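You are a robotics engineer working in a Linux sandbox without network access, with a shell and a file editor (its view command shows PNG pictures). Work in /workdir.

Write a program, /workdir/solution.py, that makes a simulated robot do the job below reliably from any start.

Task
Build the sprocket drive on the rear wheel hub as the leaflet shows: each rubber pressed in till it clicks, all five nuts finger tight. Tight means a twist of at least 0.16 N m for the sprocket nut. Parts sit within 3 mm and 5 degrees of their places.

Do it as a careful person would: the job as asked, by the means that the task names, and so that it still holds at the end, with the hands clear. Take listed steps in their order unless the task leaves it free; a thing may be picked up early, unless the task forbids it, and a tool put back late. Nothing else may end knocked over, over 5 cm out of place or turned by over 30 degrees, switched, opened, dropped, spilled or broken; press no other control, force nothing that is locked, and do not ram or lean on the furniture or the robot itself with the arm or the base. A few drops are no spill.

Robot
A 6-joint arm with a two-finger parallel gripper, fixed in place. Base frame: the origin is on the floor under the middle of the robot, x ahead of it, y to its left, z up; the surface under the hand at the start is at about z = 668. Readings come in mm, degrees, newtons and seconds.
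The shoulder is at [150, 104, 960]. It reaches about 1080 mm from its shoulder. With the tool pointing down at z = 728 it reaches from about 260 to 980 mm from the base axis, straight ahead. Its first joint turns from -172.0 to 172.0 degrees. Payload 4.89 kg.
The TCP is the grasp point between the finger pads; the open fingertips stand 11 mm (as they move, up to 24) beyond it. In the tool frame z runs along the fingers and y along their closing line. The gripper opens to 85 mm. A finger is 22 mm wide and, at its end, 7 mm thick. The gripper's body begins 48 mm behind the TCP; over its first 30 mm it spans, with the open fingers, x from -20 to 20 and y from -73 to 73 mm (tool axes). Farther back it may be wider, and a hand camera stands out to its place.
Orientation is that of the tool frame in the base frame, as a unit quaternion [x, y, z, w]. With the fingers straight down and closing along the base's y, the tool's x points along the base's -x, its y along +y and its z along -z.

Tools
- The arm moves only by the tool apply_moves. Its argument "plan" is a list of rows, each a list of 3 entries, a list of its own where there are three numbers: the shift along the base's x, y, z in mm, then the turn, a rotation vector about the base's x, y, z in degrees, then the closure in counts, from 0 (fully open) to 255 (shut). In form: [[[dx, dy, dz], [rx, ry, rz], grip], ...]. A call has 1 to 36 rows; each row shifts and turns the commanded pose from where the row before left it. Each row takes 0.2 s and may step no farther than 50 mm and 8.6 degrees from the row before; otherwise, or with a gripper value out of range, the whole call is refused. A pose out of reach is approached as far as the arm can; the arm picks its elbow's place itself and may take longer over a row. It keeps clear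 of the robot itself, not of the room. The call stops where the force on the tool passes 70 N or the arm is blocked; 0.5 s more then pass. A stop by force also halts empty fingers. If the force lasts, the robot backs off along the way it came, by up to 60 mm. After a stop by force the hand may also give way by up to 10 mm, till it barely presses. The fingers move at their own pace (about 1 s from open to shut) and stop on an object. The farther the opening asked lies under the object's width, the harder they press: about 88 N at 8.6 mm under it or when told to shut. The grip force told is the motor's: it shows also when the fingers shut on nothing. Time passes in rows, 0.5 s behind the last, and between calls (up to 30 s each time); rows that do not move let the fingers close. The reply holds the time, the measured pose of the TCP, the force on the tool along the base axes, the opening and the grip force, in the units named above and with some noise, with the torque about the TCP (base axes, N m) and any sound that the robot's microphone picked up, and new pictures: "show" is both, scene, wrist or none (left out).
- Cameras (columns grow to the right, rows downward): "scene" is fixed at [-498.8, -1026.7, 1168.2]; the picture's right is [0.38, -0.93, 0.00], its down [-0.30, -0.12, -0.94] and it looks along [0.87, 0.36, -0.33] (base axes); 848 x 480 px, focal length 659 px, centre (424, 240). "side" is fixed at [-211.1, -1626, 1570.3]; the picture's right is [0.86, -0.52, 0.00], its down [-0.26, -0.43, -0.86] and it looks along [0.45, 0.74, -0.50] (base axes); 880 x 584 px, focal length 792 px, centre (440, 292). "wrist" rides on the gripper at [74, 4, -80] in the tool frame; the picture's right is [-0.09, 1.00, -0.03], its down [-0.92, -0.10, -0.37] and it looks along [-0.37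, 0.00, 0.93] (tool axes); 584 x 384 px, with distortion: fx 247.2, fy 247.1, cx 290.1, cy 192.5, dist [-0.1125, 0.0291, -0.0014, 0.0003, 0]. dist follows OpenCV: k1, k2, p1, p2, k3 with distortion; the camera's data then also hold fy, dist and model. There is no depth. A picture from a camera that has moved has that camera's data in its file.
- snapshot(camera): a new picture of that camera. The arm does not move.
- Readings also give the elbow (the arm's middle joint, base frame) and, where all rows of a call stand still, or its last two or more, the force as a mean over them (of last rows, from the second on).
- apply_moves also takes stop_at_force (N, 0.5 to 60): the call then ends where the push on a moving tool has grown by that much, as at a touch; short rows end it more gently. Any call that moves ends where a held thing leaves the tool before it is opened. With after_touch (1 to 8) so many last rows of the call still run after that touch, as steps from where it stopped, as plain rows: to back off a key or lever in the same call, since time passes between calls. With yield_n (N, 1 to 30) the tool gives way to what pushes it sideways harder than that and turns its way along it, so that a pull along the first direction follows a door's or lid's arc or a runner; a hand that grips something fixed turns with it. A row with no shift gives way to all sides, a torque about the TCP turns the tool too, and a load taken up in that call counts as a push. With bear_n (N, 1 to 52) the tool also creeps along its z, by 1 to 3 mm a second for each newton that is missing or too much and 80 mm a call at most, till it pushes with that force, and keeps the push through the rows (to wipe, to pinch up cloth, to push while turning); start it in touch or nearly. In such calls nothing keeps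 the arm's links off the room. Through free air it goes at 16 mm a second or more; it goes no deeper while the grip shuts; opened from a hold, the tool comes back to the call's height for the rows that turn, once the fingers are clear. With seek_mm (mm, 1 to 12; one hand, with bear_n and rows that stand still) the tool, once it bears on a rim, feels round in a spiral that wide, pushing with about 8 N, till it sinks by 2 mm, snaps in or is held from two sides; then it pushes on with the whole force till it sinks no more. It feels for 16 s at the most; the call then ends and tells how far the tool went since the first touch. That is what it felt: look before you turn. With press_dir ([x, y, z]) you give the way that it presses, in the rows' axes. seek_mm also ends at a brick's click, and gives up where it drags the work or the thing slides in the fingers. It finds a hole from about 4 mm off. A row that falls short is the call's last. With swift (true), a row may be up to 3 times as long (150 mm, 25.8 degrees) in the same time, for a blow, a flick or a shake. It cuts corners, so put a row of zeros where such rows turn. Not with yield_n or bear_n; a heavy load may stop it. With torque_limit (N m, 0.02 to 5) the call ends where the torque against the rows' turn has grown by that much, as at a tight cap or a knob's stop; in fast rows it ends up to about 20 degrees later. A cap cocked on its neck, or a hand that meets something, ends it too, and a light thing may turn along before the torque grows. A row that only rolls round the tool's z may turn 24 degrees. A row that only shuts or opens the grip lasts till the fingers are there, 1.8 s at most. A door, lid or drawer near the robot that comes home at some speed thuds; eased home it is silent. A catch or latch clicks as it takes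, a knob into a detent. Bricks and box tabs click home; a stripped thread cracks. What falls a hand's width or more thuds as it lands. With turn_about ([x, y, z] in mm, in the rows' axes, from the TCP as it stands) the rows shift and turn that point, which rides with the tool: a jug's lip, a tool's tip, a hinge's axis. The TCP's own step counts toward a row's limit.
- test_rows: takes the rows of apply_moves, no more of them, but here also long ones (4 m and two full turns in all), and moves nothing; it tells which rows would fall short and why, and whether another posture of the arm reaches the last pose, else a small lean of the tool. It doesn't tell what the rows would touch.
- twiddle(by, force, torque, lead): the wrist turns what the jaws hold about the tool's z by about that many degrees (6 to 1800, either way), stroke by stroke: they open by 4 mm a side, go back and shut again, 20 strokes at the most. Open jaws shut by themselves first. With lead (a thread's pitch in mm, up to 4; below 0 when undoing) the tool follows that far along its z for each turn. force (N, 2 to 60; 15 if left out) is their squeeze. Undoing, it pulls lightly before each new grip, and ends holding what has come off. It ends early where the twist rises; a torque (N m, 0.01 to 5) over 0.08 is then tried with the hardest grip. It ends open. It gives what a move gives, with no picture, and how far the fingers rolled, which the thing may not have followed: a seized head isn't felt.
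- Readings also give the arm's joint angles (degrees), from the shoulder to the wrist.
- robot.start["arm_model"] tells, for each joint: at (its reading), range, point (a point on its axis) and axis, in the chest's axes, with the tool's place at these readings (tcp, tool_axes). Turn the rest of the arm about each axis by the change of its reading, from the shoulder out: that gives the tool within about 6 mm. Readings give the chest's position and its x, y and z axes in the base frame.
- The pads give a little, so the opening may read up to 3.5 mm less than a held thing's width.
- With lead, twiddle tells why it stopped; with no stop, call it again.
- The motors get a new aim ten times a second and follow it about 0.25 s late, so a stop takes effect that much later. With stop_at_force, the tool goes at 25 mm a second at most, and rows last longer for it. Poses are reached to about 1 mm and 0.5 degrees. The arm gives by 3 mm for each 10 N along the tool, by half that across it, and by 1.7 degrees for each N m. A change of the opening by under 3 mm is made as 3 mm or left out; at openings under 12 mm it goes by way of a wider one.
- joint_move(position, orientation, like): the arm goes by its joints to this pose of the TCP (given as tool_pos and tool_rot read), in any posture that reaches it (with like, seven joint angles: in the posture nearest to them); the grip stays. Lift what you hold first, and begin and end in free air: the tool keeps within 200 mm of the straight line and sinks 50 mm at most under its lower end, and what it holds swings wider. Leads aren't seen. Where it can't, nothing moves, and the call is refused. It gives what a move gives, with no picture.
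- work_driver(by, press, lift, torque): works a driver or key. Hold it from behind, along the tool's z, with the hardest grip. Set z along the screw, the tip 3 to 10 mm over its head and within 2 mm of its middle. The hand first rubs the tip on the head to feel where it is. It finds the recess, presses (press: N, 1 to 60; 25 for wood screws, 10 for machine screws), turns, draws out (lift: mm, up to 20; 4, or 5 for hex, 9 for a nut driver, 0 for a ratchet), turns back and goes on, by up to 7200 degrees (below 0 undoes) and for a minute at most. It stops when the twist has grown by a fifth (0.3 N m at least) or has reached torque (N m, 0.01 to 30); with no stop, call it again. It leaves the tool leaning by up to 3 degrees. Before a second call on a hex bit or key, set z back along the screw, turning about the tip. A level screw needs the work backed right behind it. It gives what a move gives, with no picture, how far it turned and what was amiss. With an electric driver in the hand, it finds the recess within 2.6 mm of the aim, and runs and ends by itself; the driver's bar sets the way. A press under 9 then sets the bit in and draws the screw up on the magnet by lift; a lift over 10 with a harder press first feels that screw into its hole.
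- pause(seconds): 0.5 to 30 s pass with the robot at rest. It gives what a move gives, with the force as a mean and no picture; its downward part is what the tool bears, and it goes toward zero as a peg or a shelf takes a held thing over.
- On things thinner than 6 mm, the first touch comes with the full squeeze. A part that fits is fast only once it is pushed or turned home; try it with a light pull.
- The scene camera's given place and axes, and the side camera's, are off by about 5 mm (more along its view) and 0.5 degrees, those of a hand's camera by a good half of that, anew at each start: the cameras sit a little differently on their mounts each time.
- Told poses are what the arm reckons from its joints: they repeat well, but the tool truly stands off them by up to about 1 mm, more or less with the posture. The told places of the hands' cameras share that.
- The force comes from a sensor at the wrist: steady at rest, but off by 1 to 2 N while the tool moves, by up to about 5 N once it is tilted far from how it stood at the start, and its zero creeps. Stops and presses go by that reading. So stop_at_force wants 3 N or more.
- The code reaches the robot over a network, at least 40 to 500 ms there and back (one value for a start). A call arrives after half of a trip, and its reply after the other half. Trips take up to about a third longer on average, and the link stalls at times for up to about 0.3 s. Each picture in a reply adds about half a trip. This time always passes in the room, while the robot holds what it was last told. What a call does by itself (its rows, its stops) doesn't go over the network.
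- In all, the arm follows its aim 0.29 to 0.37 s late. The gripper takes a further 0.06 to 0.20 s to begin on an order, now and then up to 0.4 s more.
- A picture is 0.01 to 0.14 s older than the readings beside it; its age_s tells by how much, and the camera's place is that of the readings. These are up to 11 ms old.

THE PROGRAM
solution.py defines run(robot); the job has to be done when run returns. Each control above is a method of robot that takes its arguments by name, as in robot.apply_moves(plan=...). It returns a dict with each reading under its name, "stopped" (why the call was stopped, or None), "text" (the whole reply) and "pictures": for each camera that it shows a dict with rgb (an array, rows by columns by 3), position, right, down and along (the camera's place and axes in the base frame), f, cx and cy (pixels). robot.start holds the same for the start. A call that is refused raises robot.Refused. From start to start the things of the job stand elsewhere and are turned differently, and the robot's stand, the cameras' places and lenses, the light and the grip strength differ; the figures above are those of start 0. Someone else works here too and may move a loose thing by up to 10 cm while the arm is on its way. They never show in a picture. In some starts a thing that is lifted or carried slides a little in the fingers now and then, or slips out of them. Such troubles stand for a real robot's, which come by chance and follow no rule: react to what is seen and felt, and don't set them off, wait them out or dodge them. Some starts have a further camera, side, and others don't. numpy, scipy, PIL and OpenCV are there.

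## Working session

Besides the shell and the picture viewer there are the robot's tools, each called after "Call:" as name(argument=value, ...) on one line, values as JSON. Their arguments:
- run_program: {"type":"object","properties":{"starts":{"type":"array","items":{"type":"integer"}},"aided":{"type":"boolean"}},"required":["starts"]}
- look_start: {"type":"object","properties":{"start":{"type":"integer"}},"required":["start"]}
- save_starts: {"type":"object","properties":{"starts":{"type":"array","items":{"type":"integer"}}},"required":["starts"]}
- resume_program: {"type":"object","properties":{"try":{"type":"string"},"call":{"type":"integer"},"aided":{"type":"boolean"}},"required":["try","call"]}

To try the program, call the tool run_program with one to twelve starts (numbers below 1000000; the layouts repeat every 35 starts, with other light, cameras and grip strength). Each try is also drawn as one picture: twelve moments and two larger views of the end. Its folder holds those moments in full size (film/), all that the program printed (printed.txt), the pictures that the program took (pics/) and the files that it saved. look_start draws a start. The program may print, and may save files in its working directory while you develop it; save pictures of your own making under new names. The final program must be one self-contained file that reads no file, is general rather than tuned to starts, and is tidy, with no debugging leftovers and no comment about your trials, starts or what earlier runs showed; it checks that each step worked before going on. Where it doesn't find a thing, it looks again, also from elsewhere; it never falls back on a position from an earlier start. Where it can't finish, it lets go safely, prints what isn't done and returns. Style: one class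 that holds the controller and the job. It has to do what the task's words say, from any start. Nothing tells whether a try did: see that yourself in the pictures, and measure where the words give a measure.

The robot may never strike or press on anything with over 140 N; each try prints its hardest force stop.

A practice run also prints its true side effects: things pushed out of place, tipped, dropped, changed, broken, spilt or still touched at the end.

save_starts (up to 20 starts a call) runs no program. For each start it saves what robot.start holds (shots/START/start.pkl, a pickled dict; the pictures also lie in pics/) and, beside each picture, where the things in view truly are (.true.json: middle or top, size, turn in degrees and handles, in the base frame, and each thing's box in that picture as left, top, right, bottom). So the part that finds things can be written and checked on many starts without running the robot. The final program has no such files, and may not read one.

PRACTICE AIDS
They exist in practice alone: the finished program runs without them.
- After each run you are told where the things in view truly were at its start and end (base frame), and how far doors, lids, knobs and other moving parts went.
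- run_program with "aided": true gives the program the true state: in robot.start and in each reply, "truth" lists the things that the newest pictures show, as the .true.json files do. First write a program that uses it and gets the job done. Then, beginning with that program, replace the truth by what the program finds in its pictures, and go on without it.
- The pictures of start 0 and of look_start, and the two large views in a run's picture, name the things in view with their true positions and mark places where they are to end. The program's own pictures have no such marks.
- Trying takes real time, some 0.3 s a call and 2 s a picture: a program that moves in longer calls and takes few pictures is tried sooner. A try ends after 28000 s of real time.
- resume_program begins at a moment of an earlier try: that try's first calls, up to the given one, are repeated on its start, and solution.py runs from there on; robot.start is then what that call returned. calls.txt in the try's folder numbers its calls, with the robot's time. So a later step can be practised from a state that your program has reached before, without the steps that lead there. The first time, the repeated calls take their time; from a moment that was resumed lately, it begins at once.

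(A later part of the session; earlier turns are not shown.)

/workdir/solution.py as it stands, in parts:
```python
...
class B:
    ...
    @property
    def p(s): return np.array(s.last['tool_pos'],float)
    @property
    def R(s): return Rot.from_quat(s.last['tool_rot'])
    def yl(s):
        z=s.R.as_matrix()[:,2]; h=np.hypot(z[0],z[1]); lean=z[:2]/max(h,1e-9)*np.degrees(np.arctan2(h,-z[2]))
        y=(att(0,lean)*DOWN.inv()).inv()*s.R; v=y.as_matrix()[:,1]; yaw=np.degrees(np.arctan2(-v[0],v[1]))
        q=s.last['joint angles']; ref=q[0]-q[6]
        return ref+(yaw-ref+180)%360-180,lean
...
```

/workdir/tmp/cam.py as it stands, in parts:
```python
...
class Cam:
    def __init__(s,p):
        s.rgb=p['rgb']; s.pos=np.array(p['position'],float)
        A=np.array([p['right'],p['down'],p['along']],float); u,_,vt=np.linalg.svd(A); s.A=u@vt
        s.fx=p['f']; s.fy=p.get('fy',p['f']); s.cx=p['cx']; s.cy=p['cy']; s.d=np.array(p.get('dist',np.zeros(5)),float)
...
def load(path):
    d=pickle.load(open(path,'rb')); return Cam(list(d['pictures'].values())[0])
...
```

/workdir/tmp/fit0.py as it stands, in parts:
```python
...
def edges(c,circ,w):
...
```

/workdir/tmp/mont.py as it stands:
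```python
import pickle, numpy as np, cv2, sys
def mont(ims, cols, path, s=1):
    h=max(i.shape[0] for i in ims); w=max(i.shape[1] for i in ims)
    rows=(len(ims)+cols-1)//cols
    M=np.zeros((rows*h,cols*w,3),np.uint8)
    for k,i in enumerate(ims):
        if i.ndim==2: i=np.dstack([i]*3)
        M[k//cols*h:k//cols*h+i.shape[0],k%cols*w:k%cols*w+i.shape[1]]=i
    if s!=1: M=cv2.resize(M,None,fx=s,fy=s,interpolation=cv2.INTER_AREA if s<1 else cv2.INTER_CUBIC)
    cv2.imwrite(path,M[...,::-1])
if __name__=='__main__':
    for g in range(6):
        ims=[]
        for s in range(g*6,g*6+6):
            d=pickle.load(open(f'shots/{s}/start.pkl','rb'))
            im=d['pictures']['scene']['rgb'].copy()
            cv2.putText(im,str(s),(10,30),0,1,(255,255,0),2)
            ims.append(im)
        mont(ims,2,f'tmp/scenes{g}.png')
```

View /workdir/tmp/m.png

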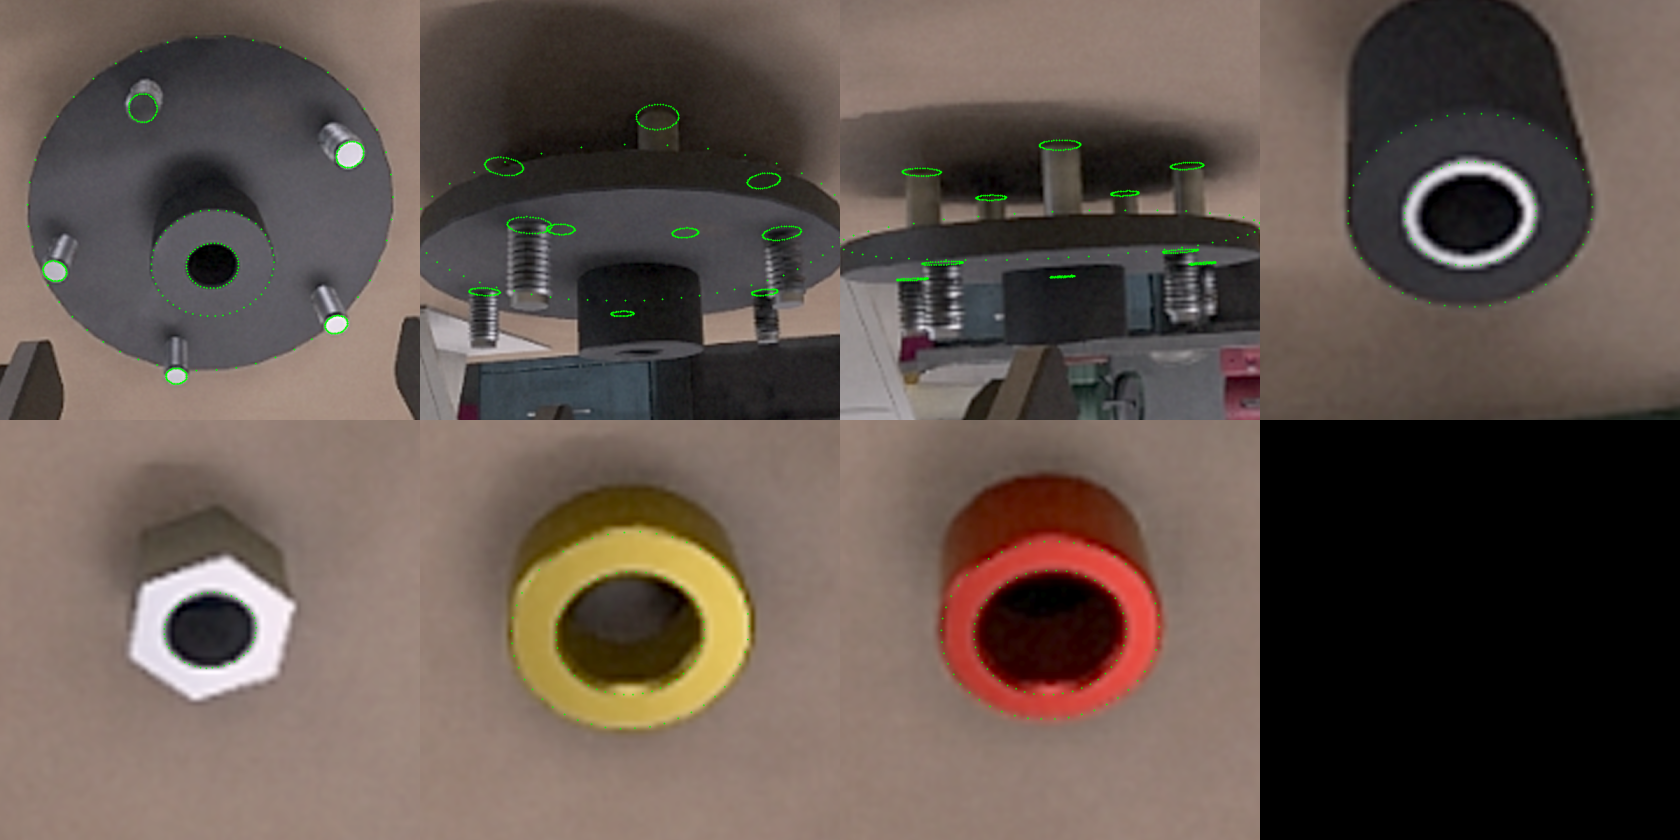

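```bash
cd /workdir
mkdir -p src; cat > src/a_head.py <<'E'
"""Builds the sprocket drive on the rear wheel hub, in the leaflet's order.

Sleeve, five cush rubbers, carrier, sprocket, five nuts, spacer. All things are
found with the wrist camera, which is first calibrated on the hub itself.
Lengths are in mm, angles in degrees, forces in N and torques in N m.
"""
from types import SimpleNamespace as Record

import cv2
import numpy as np
from scipy.ndimage import maximum_filter
from scipy.optimize import least_squares
from scipy.spatial.transform import Rotation

# The kit's proportions. Radii scale with its measured width, heights with its measured height.
HUB = Record(face=68.0, radius=64.0, seal=18.65, pocket=13.15, pitch=43.0, flange=73.0)
AXLE = Record(radius=8.0, tip=5.5, height=59.0)
CARRIER = Record(pins=20.0, disc=28.0, studs=46.0, height=51.0, radius=65.8, boss=19.6,
                 bore=8.4, pitch=53.0, stud_tip=4.0)
SPROCKET = Record(height=7.0, rest=14.0, radius=71.5, bore=38.7, hole=5.3)
SMALL = {
    "sleeve": Record(radius=13.5, bore=8.45, height=10.0, count=1),
    "rubber": Record(radius=12.7, bore=5.6, height=24.0, count=5),
    "nut": Record(radius=8.5, bore=5.2, height=11.0, count=5),
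    "spacer": Record(radius=12.0, bore=8.45, height=14.0, count=1),
}

# The robot.
ARM = Record(root=np.array([60.0, 0.0, 960.0]), offset=134.0, wrist=100.0, hand=242.0,
             longest=808.0, shortest=170.0, roll=170.0)
OPEN = 85.0
WIDTHS = [0.0, 8.8, 18.4, 35.2, 52.5, 68.5, OPEN]
COUNTS = [255, 230, 200, 150, 100, 50, 0]
UP = np.array([0.0, 0.0, 1.0])


# ---------------------------------------------------------------- geometry

def heading(angle):
    """Level unit vector(s) at this angle from the base's x."""
    a = np.radians(angle)
    return np.stack([np.cos(a), np.sin(a), np.zeros_like(a)], -1)


def bearing(vector):
    return np.degrees(np.arctan2(vector[1], vector[0]))


def wrap(angle, period=360.0):
    return (angle + period / 2) % period - period / 2


def unit(vectors):
    return vectors / np.maximum(np.linalg.norm(vectors, axis=-1, keepdims=True), 1e-9)


def apart(a, b):
    """Distance as seen from above."""
    return np.linalg.norm(np.asarray(a)[..., :2] - np.asarray(b)[..., :2], axis=-1)


def at_height(point, z):
    return np.array([point[0], point[1], z], float)


def five(centre, radius, angle):
    """The five places of a bolt circle."""
    return centre + radius * heading(angle + 72.0 * np.arange(5))


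def turn(vector):
    return cv2.Rodrigues(np.radians(np.asarray(vector, float)))[0]


def attitude(yaw, lean=(0.0, 0.0)):
    """Tool axes: fingers down, turned by yaw, then with the tips swung towards lean."""
    return turn([lean[1], -lean[0], 0.0]) @ turn(yaw * UP) @ np.diag([-1.0, 1.0, -1.0])


def posture(position, axes):
    """How far the arm stretches for a tool pose, and the angles of its first and last joint."""
    wrist = position - ARM.hand * axes[:, 2] - ARM.root
    swing = bearing(wrist) - np.degrees(np.arcsin(min(1.0, ARM.offset / np.hypot(*wrist[:2]))))
    across = heading(swing + 90.0)
    outward = unit(np.cross(axes[:, 2], across))
    stretch = np.linalg.norm(wrist - ARM.offset * across - ARM.wrist * outward)
    return stretch, swing, np.degrees(np.arctan2(axes[:, 1] @ outward, -axes[:, 0] @ outward))


def in_reach(position, axes):
    stretch, _, roll = posture(position, axes)
    return ARM.shortest < stretch < ARM.longest and abs(roll) < ARM.roll


def tip_length(opening):
    """How far the fingertips stand beyond the TCP; they swing on an arc."""
    return np.sqrt(57.0 ** 2 - (opening / 2 - 6.5) ** 2) - 33.1


def hand_blocks(opening):
    """The fingers, their links and the palm, each as the eight corners of a block (tool frame)."""
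    def section(z, half_x, y0, y1):
        return [(x, y, z) for x in (-half_x, half_x) for y in (y0, y1)]

    tip, pad = tip_length(opening), opening / 2
    blocks = [section(-48, 20, -40, 40) + section(-78, 30, -40, 40)]
    for s in (-1, 1):
        blocks.append(section(tip, 11, s * pad, s * (pad + 7))
                      + section(tip - 38, 11, s * pad, s * (pad + 14)))
        blocks.append(section(tip - 38, 17, s * pad, s * (pad + 30))
                      + section(-70, 20, s * 5, s * 73))
    return np.array(blocks, float)


E
cat > src/b_vision.py <<'E'
# ---------------------------------------------------------------- pictures

def aim_view(view, mount):
    """Sets a view's true pose from its told pose and the camera's error on its bracket."""
    view.position = view.told_position + mount[:3] @ view.told_axes
    view.axes = turn(mount[3:]).T @ view.told_axes


def project(view, points):
    """Pixel positions of points; far outside the picture for those out of the lens's field."""
    q = (points - view.position) @ view.axes.T
    depth = np.maximum(q[..., 2], 0.4 * np.hypot(q[..., 0], q[..., 1]) + 1e-6)
    x, y = q[..., 0] / depth, q[..., 1] / depth
    k1, k2, p1, p2, k3 = view.dist
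    r = x * x + y * y
    gain = 1 + r * (k1 + r * (k2 + r * k3))
    bent = np.stack([x * gain + 2 * p1 * x * y + p2 * (r + 2 * x * x),
                     y * gain + 2 * p2 * x * y + p1 * (r + 2 * y * y)], -1)
    return bent * view.focal + view.middle


def make_view(picture, mount, position, axes, opening):
    """A wrist picture with its camera model and a mask of what the hand leaves visible."""
    view = Record(
        rgb=picture["rgb"].astype(np.float32),
        told_position=np.array(picture["position"], float),
        told_axes=Rotation.from_matrix([picture[k] for k in ("right", "down", "along")]).as_matrix(),
        focal=np.array([picture["f"], picture.get("fy", picture["f"])]),
        middle=np.array([picture["cx"], picture["cy"]]),
        dist=picture.get("dist", [0.0] * 5))
    view.tone = np.sqrt(view.rgb / np.median(view.rgb[:200]) + 0.05)
    aim_view(view, mount)
    clear = np.ones(view.rgb.shape[:2], np.uint8)
    for block in hand_blocks(opening):
        corners = project(view, position + block @ axes.T)
        cv2.fillConvexPoly(clear, cv2.convexHull(corners.astype(np.int32)), 0)
    view.clear = cv2.erode(clear, np.ones((5, 5)), borderValue=0).astype(np.float32)
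    return view


def sample(image, pixels, method=cv2.INTER_LINEAR):
    """The image's values at a list or a grid of pixel positions."""
    grid = pixels.astype(np.float32).reshape(len(pixels), -1, 2)
    return cv2.remap(image, grid, None, method).reshape(pixels.shape[:-1] + image.shape[2:])


def level_grid(centre, half, step):
    """A square of points on the level plane through centre; columns run along x."""
    ticks = step * np.arange(-round(half / step), round(half / step) + 1)
    x, y = np.meshgrid(ticks, ticks)
    return centre + np.dstack([x, y, np.zeros_like(x)])


def edge_field(view, grid):
    """Edge directions on a level grid, as cosine and sine of twice the angle; weak edges fade."""
    pixels = project(view, grid)
    tone = cv2.GaussianBlur(sample(view.tone, pixels), (0, 0), 0.8)
    gx, gy = (cv2.Sobel(tone, -1, dx, 1 - dx, scale=0.125) for dx in (1, 0))
    xx, yy, xy = (gx * gx).sum(2), (gy * gy).sum(2), (gx * gy).sum(2)
    weight = cv2.erode(sample(view.clear, pixels), np.ones((3, 3))) / (xx + yy + 0.025 ** 2)
    return (xx - yy) * weight, 2 * xy * weight


def ring_map(field, radius):
    """How well (-1 to 1) a circle of so many cells, centred on each cell, lies along edges."""
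    size = int(radius + 2)
    y, x = np.mgrid[-size:size + 1, -size:size + 1]
    band = np.maximum(0.0, 1 - abs(np.hypot(x, y) - radius))
    twice = 2 * np.arctan2(y, x)
    return sum(cv2.filter2D(part, -1, (band * wave(twice) / band.sum()).astype(np.float32),
                            borderType=cv2.BORDER_CONSTANT)
               for part, wave in zip(field, (np.cos, np.sin)))


def peaks(score, spacing, count):
    """Rows and columns of the highest local maxima."""
    rows, cols = np.nonzero((score == maximum_filter(score, spacing)) & (score > 0))
    best = np.argsort(-score[rows, cols])[:count]
    return rows[best], cols[best]


def best_wheel(grid, centre_map, hole_map, pitch):
    """The best (score, centre, angle) of a round thing with five holes or studs on a circle."""
    step = grid[0, 1, 0] - grid[0, 0, 0]
    angles = np.arange(0.0, 72.0, 1.5)
    offsets = np.array([five(0.0, pitch / step, a)[:, :2] for a in angles])
    best = (-1.0, grid[0, 0], 0.0)
    for row, col in zip(*peaks(centre_map, 5, 40)):
        holes = sample(hole_map, offsets + (col, row)).mean(1)
        score = 0.4 * centre_map[row, col] + 0.6 * holes.max()
        if score > best[0]:
            best = (score, grid[row, col], angles[holes.argmax()])
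    return best


def spot_hub(view, centre, half, sizes):
    """Searches a level square for the hub's face: (score, centre, angle, apparent size)."""
    step = (view.position[2] - centre[2]) / view.focal[0]
    grid = level_grid(centre, half, step)
    field = edge_field(view, grid)
    found = []
    for size in sizes:
        rim, seal, pocket = (ring_map(field, r * size / step)
                             for r in (HUB.radius, HUB.seal, HUB.pocket))
        found.append(best_wheel(grid, (rim + seal) / 2, pocket, HUB.pitch * size) + (size,))
    return max(found, key=lambda f: f[0])


def crossing(sights):
    """The point nearest to several lines of sight, each given by two points."""
    matrix, vector = np.zeros((3, 3)), np.zeros(3)
    for eye, point in sights:
        across = np.eye(3) - np.outer(unit(point - eye), unit(point - eye))
        matrix += across
        vector += across @ eye
    return np.linalg.solve(matrix, vector)


E
cat > tmp/t1.py <<'E'
exec(open('/workdir/src/a_head.py').read()+open('/workdir/src/b_vision.py').read())
import pickle,time
from mont import mont
def V(d,mount=np.zeros(6)): return make_view(d['pictures']['wrist'],mount,np.array(d['tool_pos']),Rotation.from_quat(d['tool_rot']).as_matrix(),d['grip_width'])
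ims=[]
for s in range(20):
    d=pickle.load(open(f'../shots/{s}/start.pkl','rb')); v=V(d); t=time.time()
    if s<3: print(posture(np.array(d['tool_pos']),Rotation.from_quat(d['tool_rot']).as_matrix()),d['joint angles'])
    f=spot_hub(v,np.array(d['tool_pos'])+[100,0,-300],450,1.035**np.arange(-11,12))
    im=v.rgb.astype(np.uint8).copy()
    cs,_=cv2.findContours((v.clear>0).astype(np.uint8),cv2.RETR_LIST,1); cv2.drawContours(im,cs,-1,(255,0,255),1)
    for q in project(v,five(f[1],43*f[3],f[2])): cv2.circle(im,tuple(q.astype(int)),4,(0,255,0),-1)
    cv2.putText(im,f'{s} {f[0]:.2f} {f[3]:.2f}',(5,30),0,1,(255,255,0),2); ims.append(im)
print(time.time()-t)
for n in ['h0','h4','c1']:
    d=pickle.load(open(f'../runs/005_start3/{n}.pkl','rb')); print(posture(np.array(d['tool_pos']),Rotation.from_quat(d['tool_rot']).as_matrix()),d['joint angles'])
mont(ims,4,'m.png',0.7)
E
cd tmp; python3 t1.py
```

```text
(np.float64(485.3811840255157), np.float64(-40.865357790529146), np.float64(-40.865357790529146)) [-40.9, -4.0, 0.0, 107.3, 103.3, 90.0, -40.9]
(np.float64(625.5984172522673), np.float64(24.022647223603663), np.float64(24.022604614275483)) [24.0, 12.2, 0.0, 80.2, 92.3, 90.0, 24.0]
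(np.float64(578.3111873608616), np.float64(-78.90257709041202), np.float64(-78.90257709041202)) [-78.9, -7.0, 0.0, 90.0, 82.9, 90.0, -78.9]
3.3226537704467773
(np.float64(597.7302763563719), np.float64(-11.244090923227299), np.float64(138.5979171385883)) [-11.2, 22.8, 0.0, 86.0, 108.9, 89.8, 138.5]
(np.float64(599.3928236453338), np.float64(-11.143728634527264), np.float64(-141.0891710497662)) [-11.2, 23.1, 0.0, 85.7, 108.8, 89.9, -141.1]
(np.float64(483.1361852295652), np.float64(19.95269948271513), np.float64(12.890690215901834)) [19.9, 37.5, 0.0, 107.6, 193.2, 105.2, 12.9]
```

View /workdir/tmp/m.png

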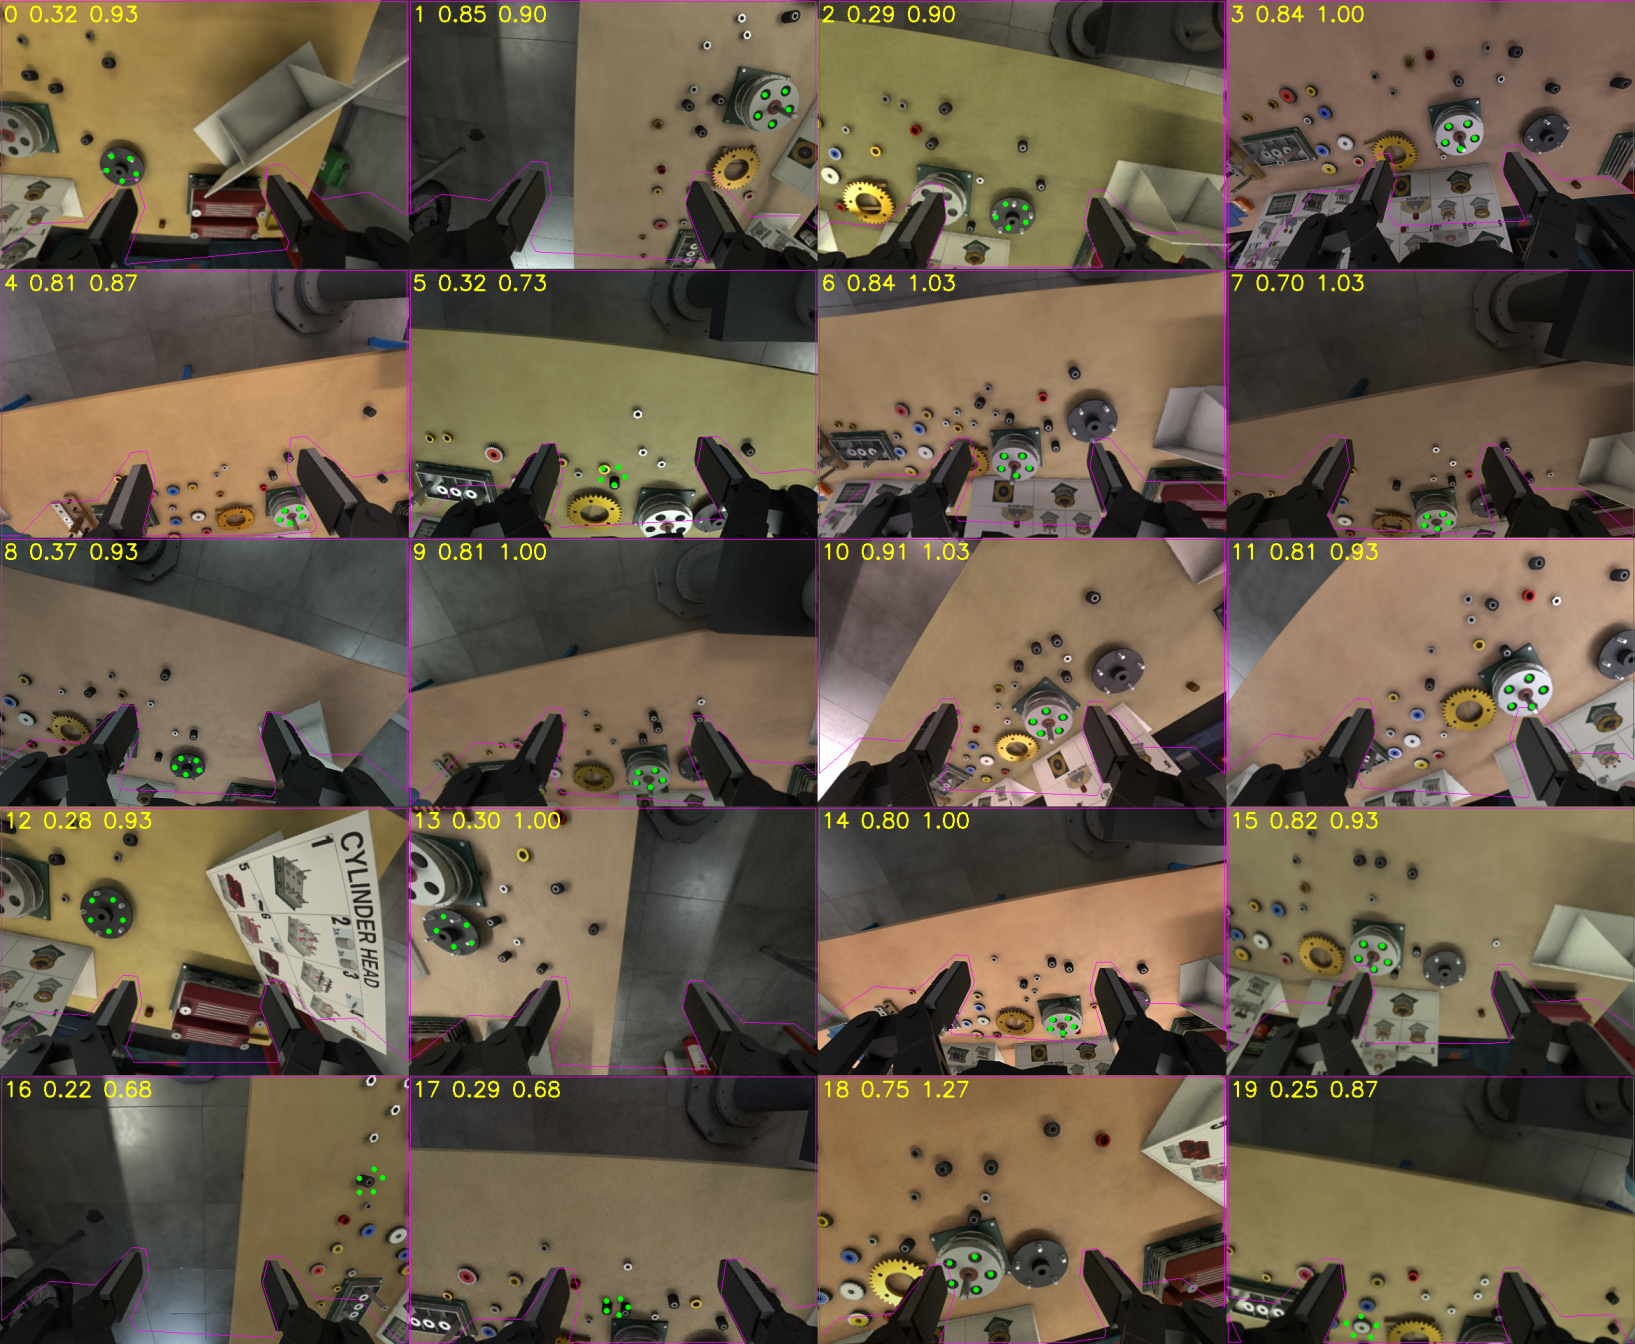

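```bash
cd /workdir; cat > src/c_fit.py <<'E'
# ---------------------------------------------------------------- outlines
# An outline is an array of rows: point, tangent, and +1 or -1 where its outside is
# known to be the brighter or the darker side. A solid is (x, y, foot, top, radius).

def circle(centre, radius, outside=0, count=36):
    angles = np.arange(count) * 360.0 / count
    return np.c_[centre + radius * heading(angles), heading(angles + 90), np.full(count, outside)]


def hexagon(centre, flat, angle):
    normals = np.repeat(angle + 60.0 * np.arange(6), 7)
    along = np.tile(np.linspace(-0.42, 0.42, 7), 6)[:, None]
    tangents = heading(normals + 90)
    return np.c_[centre + flat * (heading(normals) + along * tangents), tangents, np.zeros(42)]


def hidden(points, eye, solids):
    """Which points lie behind one of the upright cylinders, seen from eye."""
    slope = (eye - points)[:, :2] / np.maximum(eye[2] - points[:, 2:], 1.0)
    behind = np.zeros(len(points), bool)
    for x, y, foot, top, radius in solids:
        offset = (x, y) - points[:, :2]
        rise = (offset * slope).sum(1) / ((slope ** 2).sum(1) + 1e-9)
        rise = np.clip(rise, np.maximum(foot - points[:, 2], 0), np.maximum(top - points[:, 2], 0))
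        near = np.linalg.norm(offset - slope * rise[:, None], axis=1) < radius
        behind |= near & (points[:, 2] < top - 1.0)
    return behind


def find_edges(view, outline, solids, reach):
    """For each visible point of an outline, the strongest edge within reach pixels across it."""
    pixels = project(view, outline[:, :3])
    along = unit(project(view, outline[:, :3] + 0.1 * outline[:, 3:6]) - pixels)
    normal = np.c_[-along[:, 1], along[:, 0]]
    ticks = 0.25 * np.arange(-round(4 * reach) - 3, round(4 * reach) + 4)
    line = pixels[:, None] + normal[:, None] * ticks[:, None]
    profile = np.mean([sample(view.tone, line + k * along[:, None], cv2.INTER_CUBIC)
                       for k in (-0.8, 0.0, 0.8)], 0)
    step, ticks = profile[:, 6:] - profile[:, :-6], ticks[3:-3]
    strength = np.linalg.norm(step, axis=2) * (step.sum(2) * outline[:, 6:] >= 0)
    best = np.clip((strength * np.exp(-0.5 * (ticks / reach) ** 2)).argmax(1), 1, len(ticks) - 2)
    before, peak, after = (strength[np.arange(len(best)), best + k] for k in (-1, 0, 1))
    between = np.clip(0.5 * (before - after) / np.minimum(before - 2 * peak + after, -1e-9), -1, 1)
    visible = (sample(view.clear, pixels) > 0.99) & ~hidden(outline[:, :3], view.position, solids)
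    return Record(pixels=pixels + normal * (ticks[best] + 0.25 * between)[:, None],
                  normal=normal, visible=visible, found=visible & (peak > 0.04))


def fit(shape, guess, slack, views, reaches=(3.0, 2.0, 1.5), calibrate=False):
    """Fits shape(values) -> (outline, solids) to the edges in the views.

    slack is how far each value may be expected to lie from its guess. With calibrate, the last
    six values are the camera's error on its bracket. Returns the values and the share of the
    visible outline that lies on an edge.
    """
    def misses(values):
        points = shape(values)[0][:, :3]
        if calibrate:
            for view in views:
                aim_view(view, values[-6:])
        return np.concatenate([((project(v, points) - e.pixels) * e.normal).sum(1)[e.found]
                               for v, e in zip(views, edges)])

    guess, slack = np.array(guess, float), np.array(slack, float)
    change = np.zeros(len(guess))
    for reach in reaches:
        outline, solids = shape(guess + slack * change)
        edges = [find_edges(view, outline, solids, reach) for view in views]
        change = least_squares(lambda c: np.r_[misses(guess + slack * c), np.repeat(0.1 * c, 9)],
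                               change, loss="cauchy", f_scale=reach / 5, max_nfev=15).x
        close = abs(misses(guess + slack * change)) < 0.5
    visible = max(sum(e.visible.sum() for e in edges), 0.25 * len(outline))
    return guess + slack * change, close.sum() / visible


def hub_shape(values):
    """values: centre of the face, angle of a pocket, scale of width, scale of height."""
    centre, angle, wide, tall = values[:3], values[3], values[4], values[5]
    tip = centre + UP * AXLE.height * tall
    rings = [circle(p, HUB.pocket * wide) for p in five(centre, HUB.pitch * wide, angle)]
    rings += [circle(centre, HUB.radius * wide), circle(centre, HUB.seal * wide),
              circle(tip, AXLE.tip * wide)]
    return np.vstack(rings), [(*centre, tip[2], (AXLE.radius + 1) * wide)]


E
cat > src/e_motion.py <<'E'
class SprocketDrive:
    """The controller and the job."""

    def __init__(self, robot):
        self.robot = robot
        self.reading = robot.start
        self.opening = OPEN
        self.ceiling = self.position[2]
        self.mount = np.zeros(6)

    # ------------------------------------------------------------ the arm

    @property
    def position(self):
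        return np.array(self.reading["tool_pos"], float)

    @property
    def axes(self):
        return Rotation.from_quat(self.reading["tool_rot"]).as_matrix()

    @property
    def lean(self):
        z = self.axes[:, 2]
        return unit(z[:2]) * np.degrees(np.arccos(np.clip(-z[2], -1, 1)))

    @property
    def yaw(self):
        """The hand's yaw, counted so that no change of it crosses the last joint's end."""
        joints = self.reading["joint angles"]
        level = attitude(0.0) @ attitude(0.0, self.lean).T @ self.axes
        rough = joints[0] - joints[-1]
        return rough + wrap(bearing(-level[:, 0]) - rough)

    def send(self, steps, **options):
        """Runs (shift, turn) steps with the present opening."""
        grip = int(round(np.interp(self.opening, WIDTHS, COUNTS)))
        rows = [[[float(v) for v in shift], [float(v) for v in spin], grip] for shift, spin in steps]
        for first in range(0, len(rows), 36):
            self.reading = self.robot.apply_moves(plan=rows[first:first + 36], **options)
            if self.reading["stopped"]:
                break

    def move(self, position, yaw=None, lean=(0.0, 0.0), pace=35.0, **options):
        """Goes straight to a pose, by pace mm a row at most."""
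        start, yaw0, lean0, axes = self.position, self.yaw, self.lean, self.axes
        spin, tilt = (0.0 if yaw is None else yaw - yaw0), np.asarray(lean) - lean0
        count = int(max(np.linalg.norm(position - start) / pace,
                        (abs(spin) + np.linalg.norm(tilt)) / 8.0)) + 1
        steps = []
        for share in np.arange(1, count + 1) / count:
            axes, before = attitude(yaw0 + share * spin, lean0 + share * tilt), axes
            steps.append(((position - start) / count,
                          Rotation.from_matrix(axes @ before.T).as_rotvec(degrees=True)))
        self.send(steps + [(np.zeros(3), np.zeros(3))], **options)

    def look(self):
        picture = self.robot.snapshot(camera="wrist")["pictures"]["wrist"]
        return make_view(picture, self.mount, self.position, self.axes, self.reading["grip_width"])

    def look_from(self, position, roll=0.0, lean=(0.0, 0.0)):
        """A picture from this place, or from as near to it as the arm reaches."""
        position = np.array(position, float)
        yaw = posture(position, attitude(0.0, lean))[1] - roll
        for _ in range(60):
            if posture(position, attitude(yaw, lean))[0] < ARM.longest:
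                break
            position -= 10.0 * heading(bearing(position - ARM.root))
        self.move(position, yaw, lean)
        return self.look()

E
cat > src/f_find.py <<'E'
    # ------------------------------------------------------------ finding things

    def find_hub(self):
        """Sweeps over the bench at the start's height till the hub is seen from two places."""
        scene = self.robot.start["pictures"]["scene"]
        level = self.ceiling - 300.0
        aim = scene["position"] + scene["along"] * (level - 100 - scene["position"][2]) / scene["along"][2]
        for offset in (0, -25, 25, -50, 50, -75, 75, -100, 100):
            angle = np.clip(bearing(aim - ARM.root) + offset, -120, 120)
            view = self.look_from(at_height(ARM.root + 700 * heading(angle), self.ceiling))
            score, centre, _, size = spot_hub(view, at_height(self.position, level), 350,
                                              1.035 ** np.arange(-14, 15))
            if score < 0.45:
                continue
            sights = []
            for side in (-90, 90):
                place = centre + 70 * heading(bearing(centre - ARM.root) + side)
                view = self.look_from(at_height(place, self.ceiling))
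                score, point, pocket, seen = spot_hub(view, centre, 200, size * 1.02 ** np.arange(-3, 4))
                if score > 0.45:
                    sights.append((view.position, point))
            if len(sights) == 2:
                self.hub = crossing(sights)
                self.pocket = pocket
                self.wide = seen * (view.position[2] - self.hub[2]) / (view.position[2] - level)
                return
        raise RuntimeError("the hub was not found")

    def measure_hub(self):
        """Looks at the hub from all round: its pose and size, and the camera's own error."""
        above = self.hub + 110 * UP
        outward = bearing(self.hub - ARM.root)
        views = [self.look_from(above, roll) for roll in (-140, -70, 0, 70, 140)]
        for side in (-90, 90):
            lean = 28 * heading(outward + side)
            views.append(self.look_from(above - 1.6 * lean, 0.0, lean[:2]))
        guess = np.r_[self.hub, self.pocket, self.wide, 1.0, self.mount]
        slack = np.r_[9, 9, 9, 3, 0.05, 1e-4, 3, 3, 3, 0.4, 0.4, 0.4]
        guess, _ = fit(hub_shape, guess, slack, views, (10, 8, 5, 3, 2), calibrate=True)
        guess[5] = self.axle_height(views, guess[:3], guess[4])
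        slack[5] = 0.02
        values, support = fit(hub_shape, guess, slack, views, (2, 1.5, 1.5), calibrate=True)
        self.hub, (self.pocket, self.wide, self.tall), self.mount = values[:3], values[3:6], values[6:]
        self.bench = self.hub[2] - HUB.face * self.tall
        return support

    @staticmethod
    def axle_height(views, face, wide):
        """The kit's scale of height: the one that puts the axle's end on edges in all views."""
        def agreement(tall):
            grid = level_grid(face + UP * AXLE.height * tall, 12.0, 0.5)
            maps = [ring_map(edge_field(view, grid), AXLE.tip * wide / 0.5) for view in views]
            return np.mean(maps, 0)[len(grid) // 2, len(grid) // 2]

        return max(np.arange(0.7, 1.45, 0.005), key=agreement)

E
cat > src/z_dev.py <<'E'


import pickle as _pk, time as _time
np.set_printoptions(precision=2, suppress=True, linewidth=200)
def _look(self):
    r = self.robot.snapshot(camera="wrist")
    d = dict(self.reading); d.update(r); d['mount'] = self.mount
    self._n = getattr(self, '_n', 0) + 1
    d['state'] = {k: getattr(self, k, None) for k in ('hub', 'pocket', 'wide', 'tall', 'bench')}
    p = dict(r["pictures"]["wrist"]); p['rgb'] = cv2.imencode('.png', p['rgb'])[1]; d['pictures'] = {'wrist': p}
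    import sys
    f = sys._getframe(1)
    while f.f_code.co_name in ('look_from', '<listcomp>', 'w'): f = f.f_back
    d['by'] = f.f_code.co_name
    _pk.dump(d, open(f'v{self._n:03d}.pkl', 'wb'))
    self._truth = r.get('truth')
    return make_view(r["pictures"]["wrist"], self.mount, self.position, self.axes, self.reading["grip_width"])
SprocketDrive.look = _look
E
cat > src/x_collect.py <<'E'
    def work(self):
        self.find_hub(); print('coarse', self.hub, self.pocket, self.wide, self._n)
        sup = self.measure_hub()
        T = self.robot.start['truth']
        g = lambda n: [t for t in T if t['name'] == n]
        ca = g('sprocket carrier')[0]
        _pk.dump(T, open('truth.pkl', 'wb'))
        print('hub', self.hub, f'R {apart(self.hub, ARM.root):.0f} sup {sup:.2f} w {self.wide:.3f} t {self.tall:.3f} D {ca["size"][0]/self.wide:.1f} H {ca["size"][2]/self.tall:.1f} bench err {self.bench-ca["foot_top_z"][0]:.1f}', self.mount)
        self.move(at_height(self.position - 60 * heading(bearing(self.hub - ARM.root)), self.hub[2] + 130))
        out = bearing(self.hub - ARM.root)
        for r, s in ((40, 0), (40, 260), (-200, 260), (-200, 0), (-200, -260), (40, -260)):
            self.look_from(at_height(self.hub + r * heading(out) + s * heading(out + 90), self.ceiling))
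        for n, k, z in (('sprocket carrier', 0, 115), ('rear sprocket', 0, 115), ('cush rubber', 0, 60), ('sprocket nut', 0, 60), ('sprocket nut', 1, 60), ('distance sleeve', 0, 60), ('wheel spacer', 0, 60)):
            p = sorted([np.array(t['centre']) for t in g(n)], key=lambda p: apart(p, ARM.root))[k]
            if z < 100 and (apart(p, self.hub) < 150 or apart(p, ARM.root) > 880): continue
            p = p - max(0, apart(p, ARM.root) - 830) * heading(bearing(p - ARM.root)) if z > 100 else p
            self.move(at_height(self.position, self.bench + 190))
            self.move(at_height(p - max(0, apart(p, ARM.root) - 800) * heading(bearing(p - ARM.root)), self.bench + 190))
            self.look_from(at_height(p, self.bench + z))


def run(robot):
    SprocketDrive(robot).work()
E
cd src; cat a_head.py b_vision.py c_fit.py e_motion.py f_find.py x_collect.py z_dev.py > ../solution.py
```

```text
(no output)
```

Call:
run_program(starts=[0,7,20,34], aided=true)

```text
start 0: the program ran to its end; ended at 89 s after 57 calls; force stops 0; side effects: none; picture: runs/006_start0/film.png
truly, at the start (base frame, mm): distance sleeve middle [207.0, -698.0, 673.0], turned -126.0 degrees; sprocket carrier middle [669.0, -439.0, 693.0], turned -74.0 degrees; rear sprocket middle [567.0, -895.0, 686.0], turned -111.0 degrees; wheel spacer middle [259.0, -903.0, 675.0], turned 136.0 degrees; cush rubber middle [381.0, -404.0, 680.0], turned 138.0 degrees; cush rubber middle [384.0, -623.0, 680.0], turned 77.0 degrees; cush rubber middle [424.0, -565.0, 680.0], turned -52.0 degrees; cush rubber middle [576.0, -526.0, 680.0], turned -135.0 degrees; cush rubber middle [285.0, -766.0, 680.0], turned -174.0 degrees; sprocket nut middle [381.0, -733.0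, 674.0], turned 155.0 degrees; sprocket nut middle [245.0, -637.0, 674.0], turned -159.0 degrees; sprocket nut middle [363.0, -945.0, 674.0], turned 41.0 degrees; sprocket nut middle [315.0, -439.0, 674.0], turned 140.0 degrees; sprocket nut middle [303.0, -612.0, 674.0], turned -50.0 degrees; cylinder head leaflet middle [546.0, -11.0, 790.0], turned 123.0 degrees; knurled cover nut middle [769.0, -227.0, 783.0], turned 80.0 degrees
truly, at the end (base frame, mm): distance sleeve middle [207.0, -698.0, 673.0], turned -126.0 degrees; sprocket carrier middle [669.0, -439.0, 693.0], turned -74.0 degrees; rear sprocket middle [567.0, -895.0, 686.0], turned -111.0 degrees; wheel spacer middle [259.0, -903.0, 675.0], turned 136.0 degrees; cush rubber middle [381.0, -404.0, 680.0], turned 138.0 degrees; cush rubber middle [384.0, -623.0, 680.0], turned 77.0 degrees; cush rubber middle [424.0, -565.0, 680.0], turned -52.0 degrees; cush rubber middle [576.0, -526.0, 680.0], turned -135.0 degrees; cush rubber middle [285.0, -766.0, 680.0], turned -174.0 degrees; sprocket nut middle [381.0, -733.0, 674.0], turned 155.0 degrees; sprocket nut middle [245.0, -637.0, 674.0], turned -159.0 degrees; sprocket nut middle [363.0, -945.0, 674.0], turned 41.0 degrees; sprocket nut middle [315.0, -439.0, 674.0], turned 140.0 degrees; sprocket nut middle [303.0, -612.0, 674.0], turned -50.0 degrees; second input gear middle [290.0, -1032.0, 673.0], turned -67.0 degrees; fourth output gear middle [398.0, -1006.0, 674.0], turned -122.0 degrees
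coarse [ 523.29 -703.74  735.21] 61.5 1.009495281627956 3
hub [ 523.89 -702.67  732.86] R 842 sup 0.82 w 1.055 t 0.987 D 128.0 H 49.6 bench err -2.3 [ 1.3  -2.82 -4.4  -0.08  0.22 -0.61]

start 7: the program ran to its end; ended at 105 s after 63 calls; force stops 0; side effects: none; picture: runs/006_start7/film.png
truly, at the start (base frame, mm): distance sleeve middle [583.0, -706.0, 722.0], turned -56.0 degrees; sprocket carrier middle [700.0, -219.0, 744.0], turned 177.0 degrees; rear sprocket middle [866.0, -573.0, 735.0], turned 17.0 degrees; wheel spacer middle [571.0, -318.0, 724.0], turned -27.0 degrees; cush rubber middle [448.0, -230.0, 730.0], turned -105.0 degrees; cush rubber middle [598.0, -372.0, 730.0], turned 70.0 degrees; cush rubber middle [839.0, -349.0, 730.0], turned -55.0 degrees; cush rubber middle [573.0, -105.0, 730.0], turned -4.0 degrees; cush rubber middle [632.0, -557.0, 730.0], turned -84.0 degrees; sprocket nut middle [522.0, -380.0, 722.0], turned -62.0 degrees; sprocket nut middle [596.0, -435.0, 722.0], turned -176.0 degrees; sprocket nut middle [558.0, -29.0, 722.0], turned 28.0 degrees; sprocket nut middle [471.0, -440.0, 722.0], turned 60.0 degrees; sprocket nut middle [868.0, -384.0, 722.0], turned 82.0 degrees
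truly, at the end (base frame, mm): distance sleeve middle [583.0, -706.0, 722.0], turned -56.0 degrees; sprocket carrier middle [700.0, -219.0, 744.0], turned 177.0 degrees; rear sprocket middle [866.0, -573.0, 735.0], turned 17.0 degrees; wheel spacer middle [571.0, -318.0, 724.0], turned -27.0 degrees; cush rubber middle [448.0, -230.0, 730.0], turned -105.0 degrees; cush rubber middle [598.0, -372.0, 730.0], turned 70.0 degrees; cush rubber middle [839.0, -349.0, 730.0], turned -55.0 degrees; cush rubber middle [573.0, -105.0, 730.0], turned -4.0 degrees; cush rubber middle [632.0, -557.0, 730.0], turned -84.0 degrees; sprocket nut middle [522.0, -380.0, 722.0], turned -62.0 degrees; sprocket nut middle [596.0, -435.0, 722.0], turned -176.0 degrees; sprocket nut middle [558.0, -29.0, 722.0], turned 28.0 degrees; sprocket nut middle [471.0, -440.0, 722.0], turned 60.0 degrees; sprocket nut middle [868.0, -384.0, 722.0], turned 82.0 degrees; sprocket rest middle [846.0, -581.0, 724.0], turned -103.0 degrees; hub leaflet middle [993.0, -284.0, 849.0], turned -75.0 degrees
coarse [ 738.64 -411.74  784.37] 15.0 1.050855439806088 4
hub [ 735.33 -412.75  791.93] R 791 sup 0.93 w 1.038 t 1.061 D 135.8 H 53.7 bench err 3.8 [-3.47  0.5   0.4   0.02  0.07  0.08]

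start 20: the program ran to its end; ended at 114 s after 59 calls; force stops 0; side effects: none; picture: runs/006_start20/film.png
truly, at the start (base frame, mm): distance sleeve middle [797.0, -388.0, 725.0], turned 37.0 degrees; sprocket carrier middle [681.0, -225.0, 744.0], turned -96.0 degrees; rear sprocket middle [700.0, -653.0, 737.0], turned -112.0 degrees; wheel spacer middle [428.0, -621.0, 727.0], turned 127.0 degrees; cush rubber middle [557.0, -254.0, 732.0], turned 22.0 degrees; cush rubber middle [506.0, -371.0, 732.0], turned 50.0 degrees; cush rubber middle [549.0, -493.0, 732.0], turned 99.0 degrees; cush rubber middle [567.0, -413.0, 732.0], turned 138.0 degrees; cush rubber middle [541.0, -189.0, 732.0], turned 124.0 degrees; sprocket nut middle [583.0, -581.0, 726.0], turned 136.0 degrees; sprocket nut middle [875.0, -638.0, 726.0], turned -73.0 degrees; sprocket nut middle [468.0, -465.0, 726.0], turned -123.0 degrees; sprocket nut middle [503.0, -582.0, 726.0], turned 177.0 degrees; sprocket nut middle [576.0, -705.0, 726.0], turned -34.0 degrees; knurled cover nut middle [831.0, 38.0, 830.0], turned 90.0 degrees
truly, at the end (base frame, mm): distance sleeve middle [797.0, -388.0, 725.0], turned 37.0 degrees; sprocket carrier middle [681.0, -225.0, 744.0], turned -96.0 degrees; rear sprocket middle [700.0, -653.0, 737.0], turned -112.0 degrees; wheel spacer middle [428.0, -621.0, 727.0], turned 127.0 degrees; cush rubber middle [557.0, -254.0, 732.0], turned 22.0 degrees; cush rubber middle [506.0, -371.0, 732.0], turned 50.0 degrees; cush rubber middle [549.0, -493.0, 732.0], turned 99.0 degrees; cush rubber middle [567.0, -413.0, 732.0], turned 138.0 degrees; cush rubber middle [541.0, -189.0, 732.0], turned 124.0 degrees; sprocket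 nut middle [583.0, -581.0, 726.0], turned 136.0 degrees; sprocket nut middle [875.0, -638.0, 726.0], turned -73.0 degrees; sprocket nut middle [468.0, -465.0, 726.0], turned -123.0 degrees; sprocket nut middle [503.0, -582.0, 726.0], turned 177.0 degrees; sprocket nut middle [576.0, -705.0, 726.0], turned -34.0 degrees; second input gear middle [555.0, -804.0, 726.0], turned -99.0 degrees; fourth output gear middle [629.0, -776.0, 726.0], turned -90.0 degrees
coarse [ 697.07 -447.4   782.17] 0.0 0.9811590297059747 4
hub [ 695.08 -447.87  781.33] R 777 sup 0.90 w 1.016 t 0.923 D 129.9 H 50.9 bench err -2.4 [-1.28 -0.45 -7.14 -0.17  0.13 -0.4 ]

start 34: the program ran to its end; ended at 117 s after 63 calls; force stops 0; side effects: none; picture: runs/006_start34/film.png
truly, at the start (base frame, mm): distance sleeve middle [712.0, 268.0, 821.0], turned 40.0 degrees; sprocket carrier middle [433.0, 732.0, 842.0], turned -80.0 degrees; rear sprocket middle [854.0, 678.0, 832.0], turned -128.0 degrees; wheel spacer middle [301.0, 455.0, 823.0], turned -86.0 degrees; cush rubber middle [455.0, 574.0, 828.0], turned -50.0 degrees; cush rubber middle [406.0, 306.0, 828.0], turned -103.0 degrees; cush rubber middle [660.0, 358.0, 828.0], turned 158.0 degrees; cush rubber middle [650.0, 460.0, 828.0], turned 112.0 degrees; cush rubber middle [435.0, 440.0, 828.0], turned -145.0 degrees; sprocket nut middle [742.0, 527.0, 821.0], turned 91.0 degrees; sprocket nut middle [761.0, 448.0, 821.0], turned 129.0 degrees; sprocket nut middle [458.0, 402.0, 821.0], turned 128.0 degrees; sprocket nut middle [541.0, 378.0, 821.0], turned 141.0 degrees; sprocket nut middle [485.0, 506.0, 821.0], turned -35.0 degrees
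truly, at the end (base frame, mm): distance sleeve middle [712.0, 268.0, 821.0], turned 40.0 degrees; sprocket carrier middle [433.0, 732.0, 842.0], turned -80.0 degrees; rear sprocket middle [854.0, 678.0, 832.0], turned -128.0 degrees; wheel spacer middle [301.0, 455.0, 823.0], turned -86.0 degrees; cush rubber middle [455.0, 574.0, 828.0], turned -50.0 degrees; cush rubber middle [406.0, 306.0, 828.0], turned -103.0 degrees; cush rubber middle [660.0, 358.0, 828.0], turned 158.0 degrees; cush rubber middle [650.0, 460.0, 828.0], turned 112.0 degrees; cush rubber middle [435.0, 440.0, 828.0], turned -145.0 degrees; sprocket nut middle [742.0, 527.0, 821.0], turned 91.0 degrees; sprocket nut middle [761.0, 448.0, 821.0], turned 129.0 degrees; sprocket nut middle [458.0, 402.0, 821.0], turned 128.0 degrees; sprocket nut middle [466.0, 372.0, 821.0], turned 141.0 degrees; sprocket nut middle [485.0, 506.0, 821.0], turned -35.0 degrees; cylinder head leaflet middle [-88.0, 634.0, 942.0], turned 170.0 degrees
coarse [650.15 614.41 871.73] 7.5 1.1235541550988468 4
hub [642.72 612.4  884.59] R 845 sup 0.91 w 1.120 t 1.011 D 131.2 H 51.4 bench err 0.8 [ 0.69 -0.46 -7.83  0.12  0.29  0.21]
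```

```bash
df -h /workdir | tail -1
```

```text
/dev/vda        252G  1.8G   80G   3% /
```

```bash
cd /workdir/tmp; cat > lib.py <<'E'
import glob,os
for _f in sorted(glob.glob('/workdir/src/[a-d]*_*.py')): exec(compile(open(_f).read(),_f,'exec'))
import pickle,time,json,sys
from mont import mont
np.set_printoptions(precision=2, suppress=True, linewidth=200)
def D(path):
    d=pickle.load(open(path,'rb')); p=d['pictures']['wrist']
    if p['rgb'].ndim<3: p['rgb']=cv2.imdecode(p['rgb'],1)
    return d
def V(d,mount=None):
    if isinstance(d,str): d=D(d)
    v=make_view(d['pictures']['wrist'],d['mount'] if mount is None else mount,np.array(d['tool_pos']),Rotation.from_quat(d['tool_rot']).as_matrix(),d['grip_width']); v.d=d
    return v
def RUN(r): return [D(f) for f in sorted(glob.glob(f'/workdir/runs/{r}/v*.pkl'))]
def TRUTH(r): return pickle.load(open(f'/workdir/runs/{r}/truth.pkl','rb'))
def gam(im): return (255*np.clip(im/max(np.percentile(im,99.5),1),0,1)**0.75).astype(np.uint8)
E
cat > t2.py <<'E'
from lib import *
for r in ['006_start0','006_start7','006_start20','006_start34']:
    ds=RUN(r); st=ds[-1]['state']; m=ds[-1]['mount']; ca=[t for t in TRUTH(r) if t['name']=='sprocket carrier'][0]
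    vs=[V(d) for d in ds if d['by']=='find_hub'][-2:]+[V(d) for d in ds if d['by']=='measure_hub']
    for extra in ([],[V(d) for d in ds if d['by']=='work'][:6]):
        t=time.time()
        x,sup=fit(hub_shape,np.r_[st['hub'],st['pocket'],st['wide'],st['tall'],m],np.r_[9,9,9,3,.05,.05,3,3,3,.4,.4,.4],vs+extra,(6,4,2,1.5,1.5),calibrate=True)
        print(r,x,f'{sup:.2f} D {ca["size"][0]/x[4]:.1f} H {ca["size"][2]/x[5]:.1f} err {x[2]-68*x[5]-ca["foot_top_z"][0]:.1f} t {time.time()-t:.1f}')
E
python3 t2.py
```

```text
006_start0 [ 523.88 -702.7   733.64   62.07    1.02    0.95    1.51   -2.9     1.24   -0.19    0.12   -0.25] 0.81 D 132.0 H 51.3 err 0.7 t 0.4
006_start0 [ 523.87 -702.71  733.67   61.97    1.02    0.95    1.82   -2.95    1.53   -0.2     0.04   -0.17] 0.76 D 132.2 H 51.4 err 0.9 t 0.7
006_start7 [ 735.22 -412.77  791.54   14.95    1.07    1.09   -3.77    0.19   -4.5    -0.12    0.16    0.11] 0.92 D 132.3 H 52.5 err 1.8 t 0.3
006_start7 [ 735.19 -412.76  791.44   14.88    1.07    1.09   -3.46    0.21   -5.23   -0.13    0.07    0.16] 0.91 D 131.9 H 52.3 err 1.3 t 0.5
006_start20 [ 695.12 -447.86  781.74    0.04    1.      0.91   -0.93   -0.68   -3.75   -0.16   -0.04   -0.06] 0.91 D 132.2 H 51.8 err -1.0 t 0.3
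006_start20 [ 695.12 -447.85  781.72   -0.04    1.      0.91   -0.89   -0.61   -3.82   -0.15   -0.06    0.02] 0.90 D 132.2 H 51.7 err -1.1 t 0.5
006_start34 [642.78 612.38 884.66   8.34   1.11   1.     0.06  -0.56  -6.82   0.1    0.46   0.  ] 0.91 D 131.9 H 51.8 err 1.3 t 0.3
006_start34 [642.78 612.38 884.63   8.35   1.11   1.01   0.19  -0.44  -6.73   0.14   0.42  -0.01] 0.89 D 132.0 H 51.7 err 1.2 t 0.5
```

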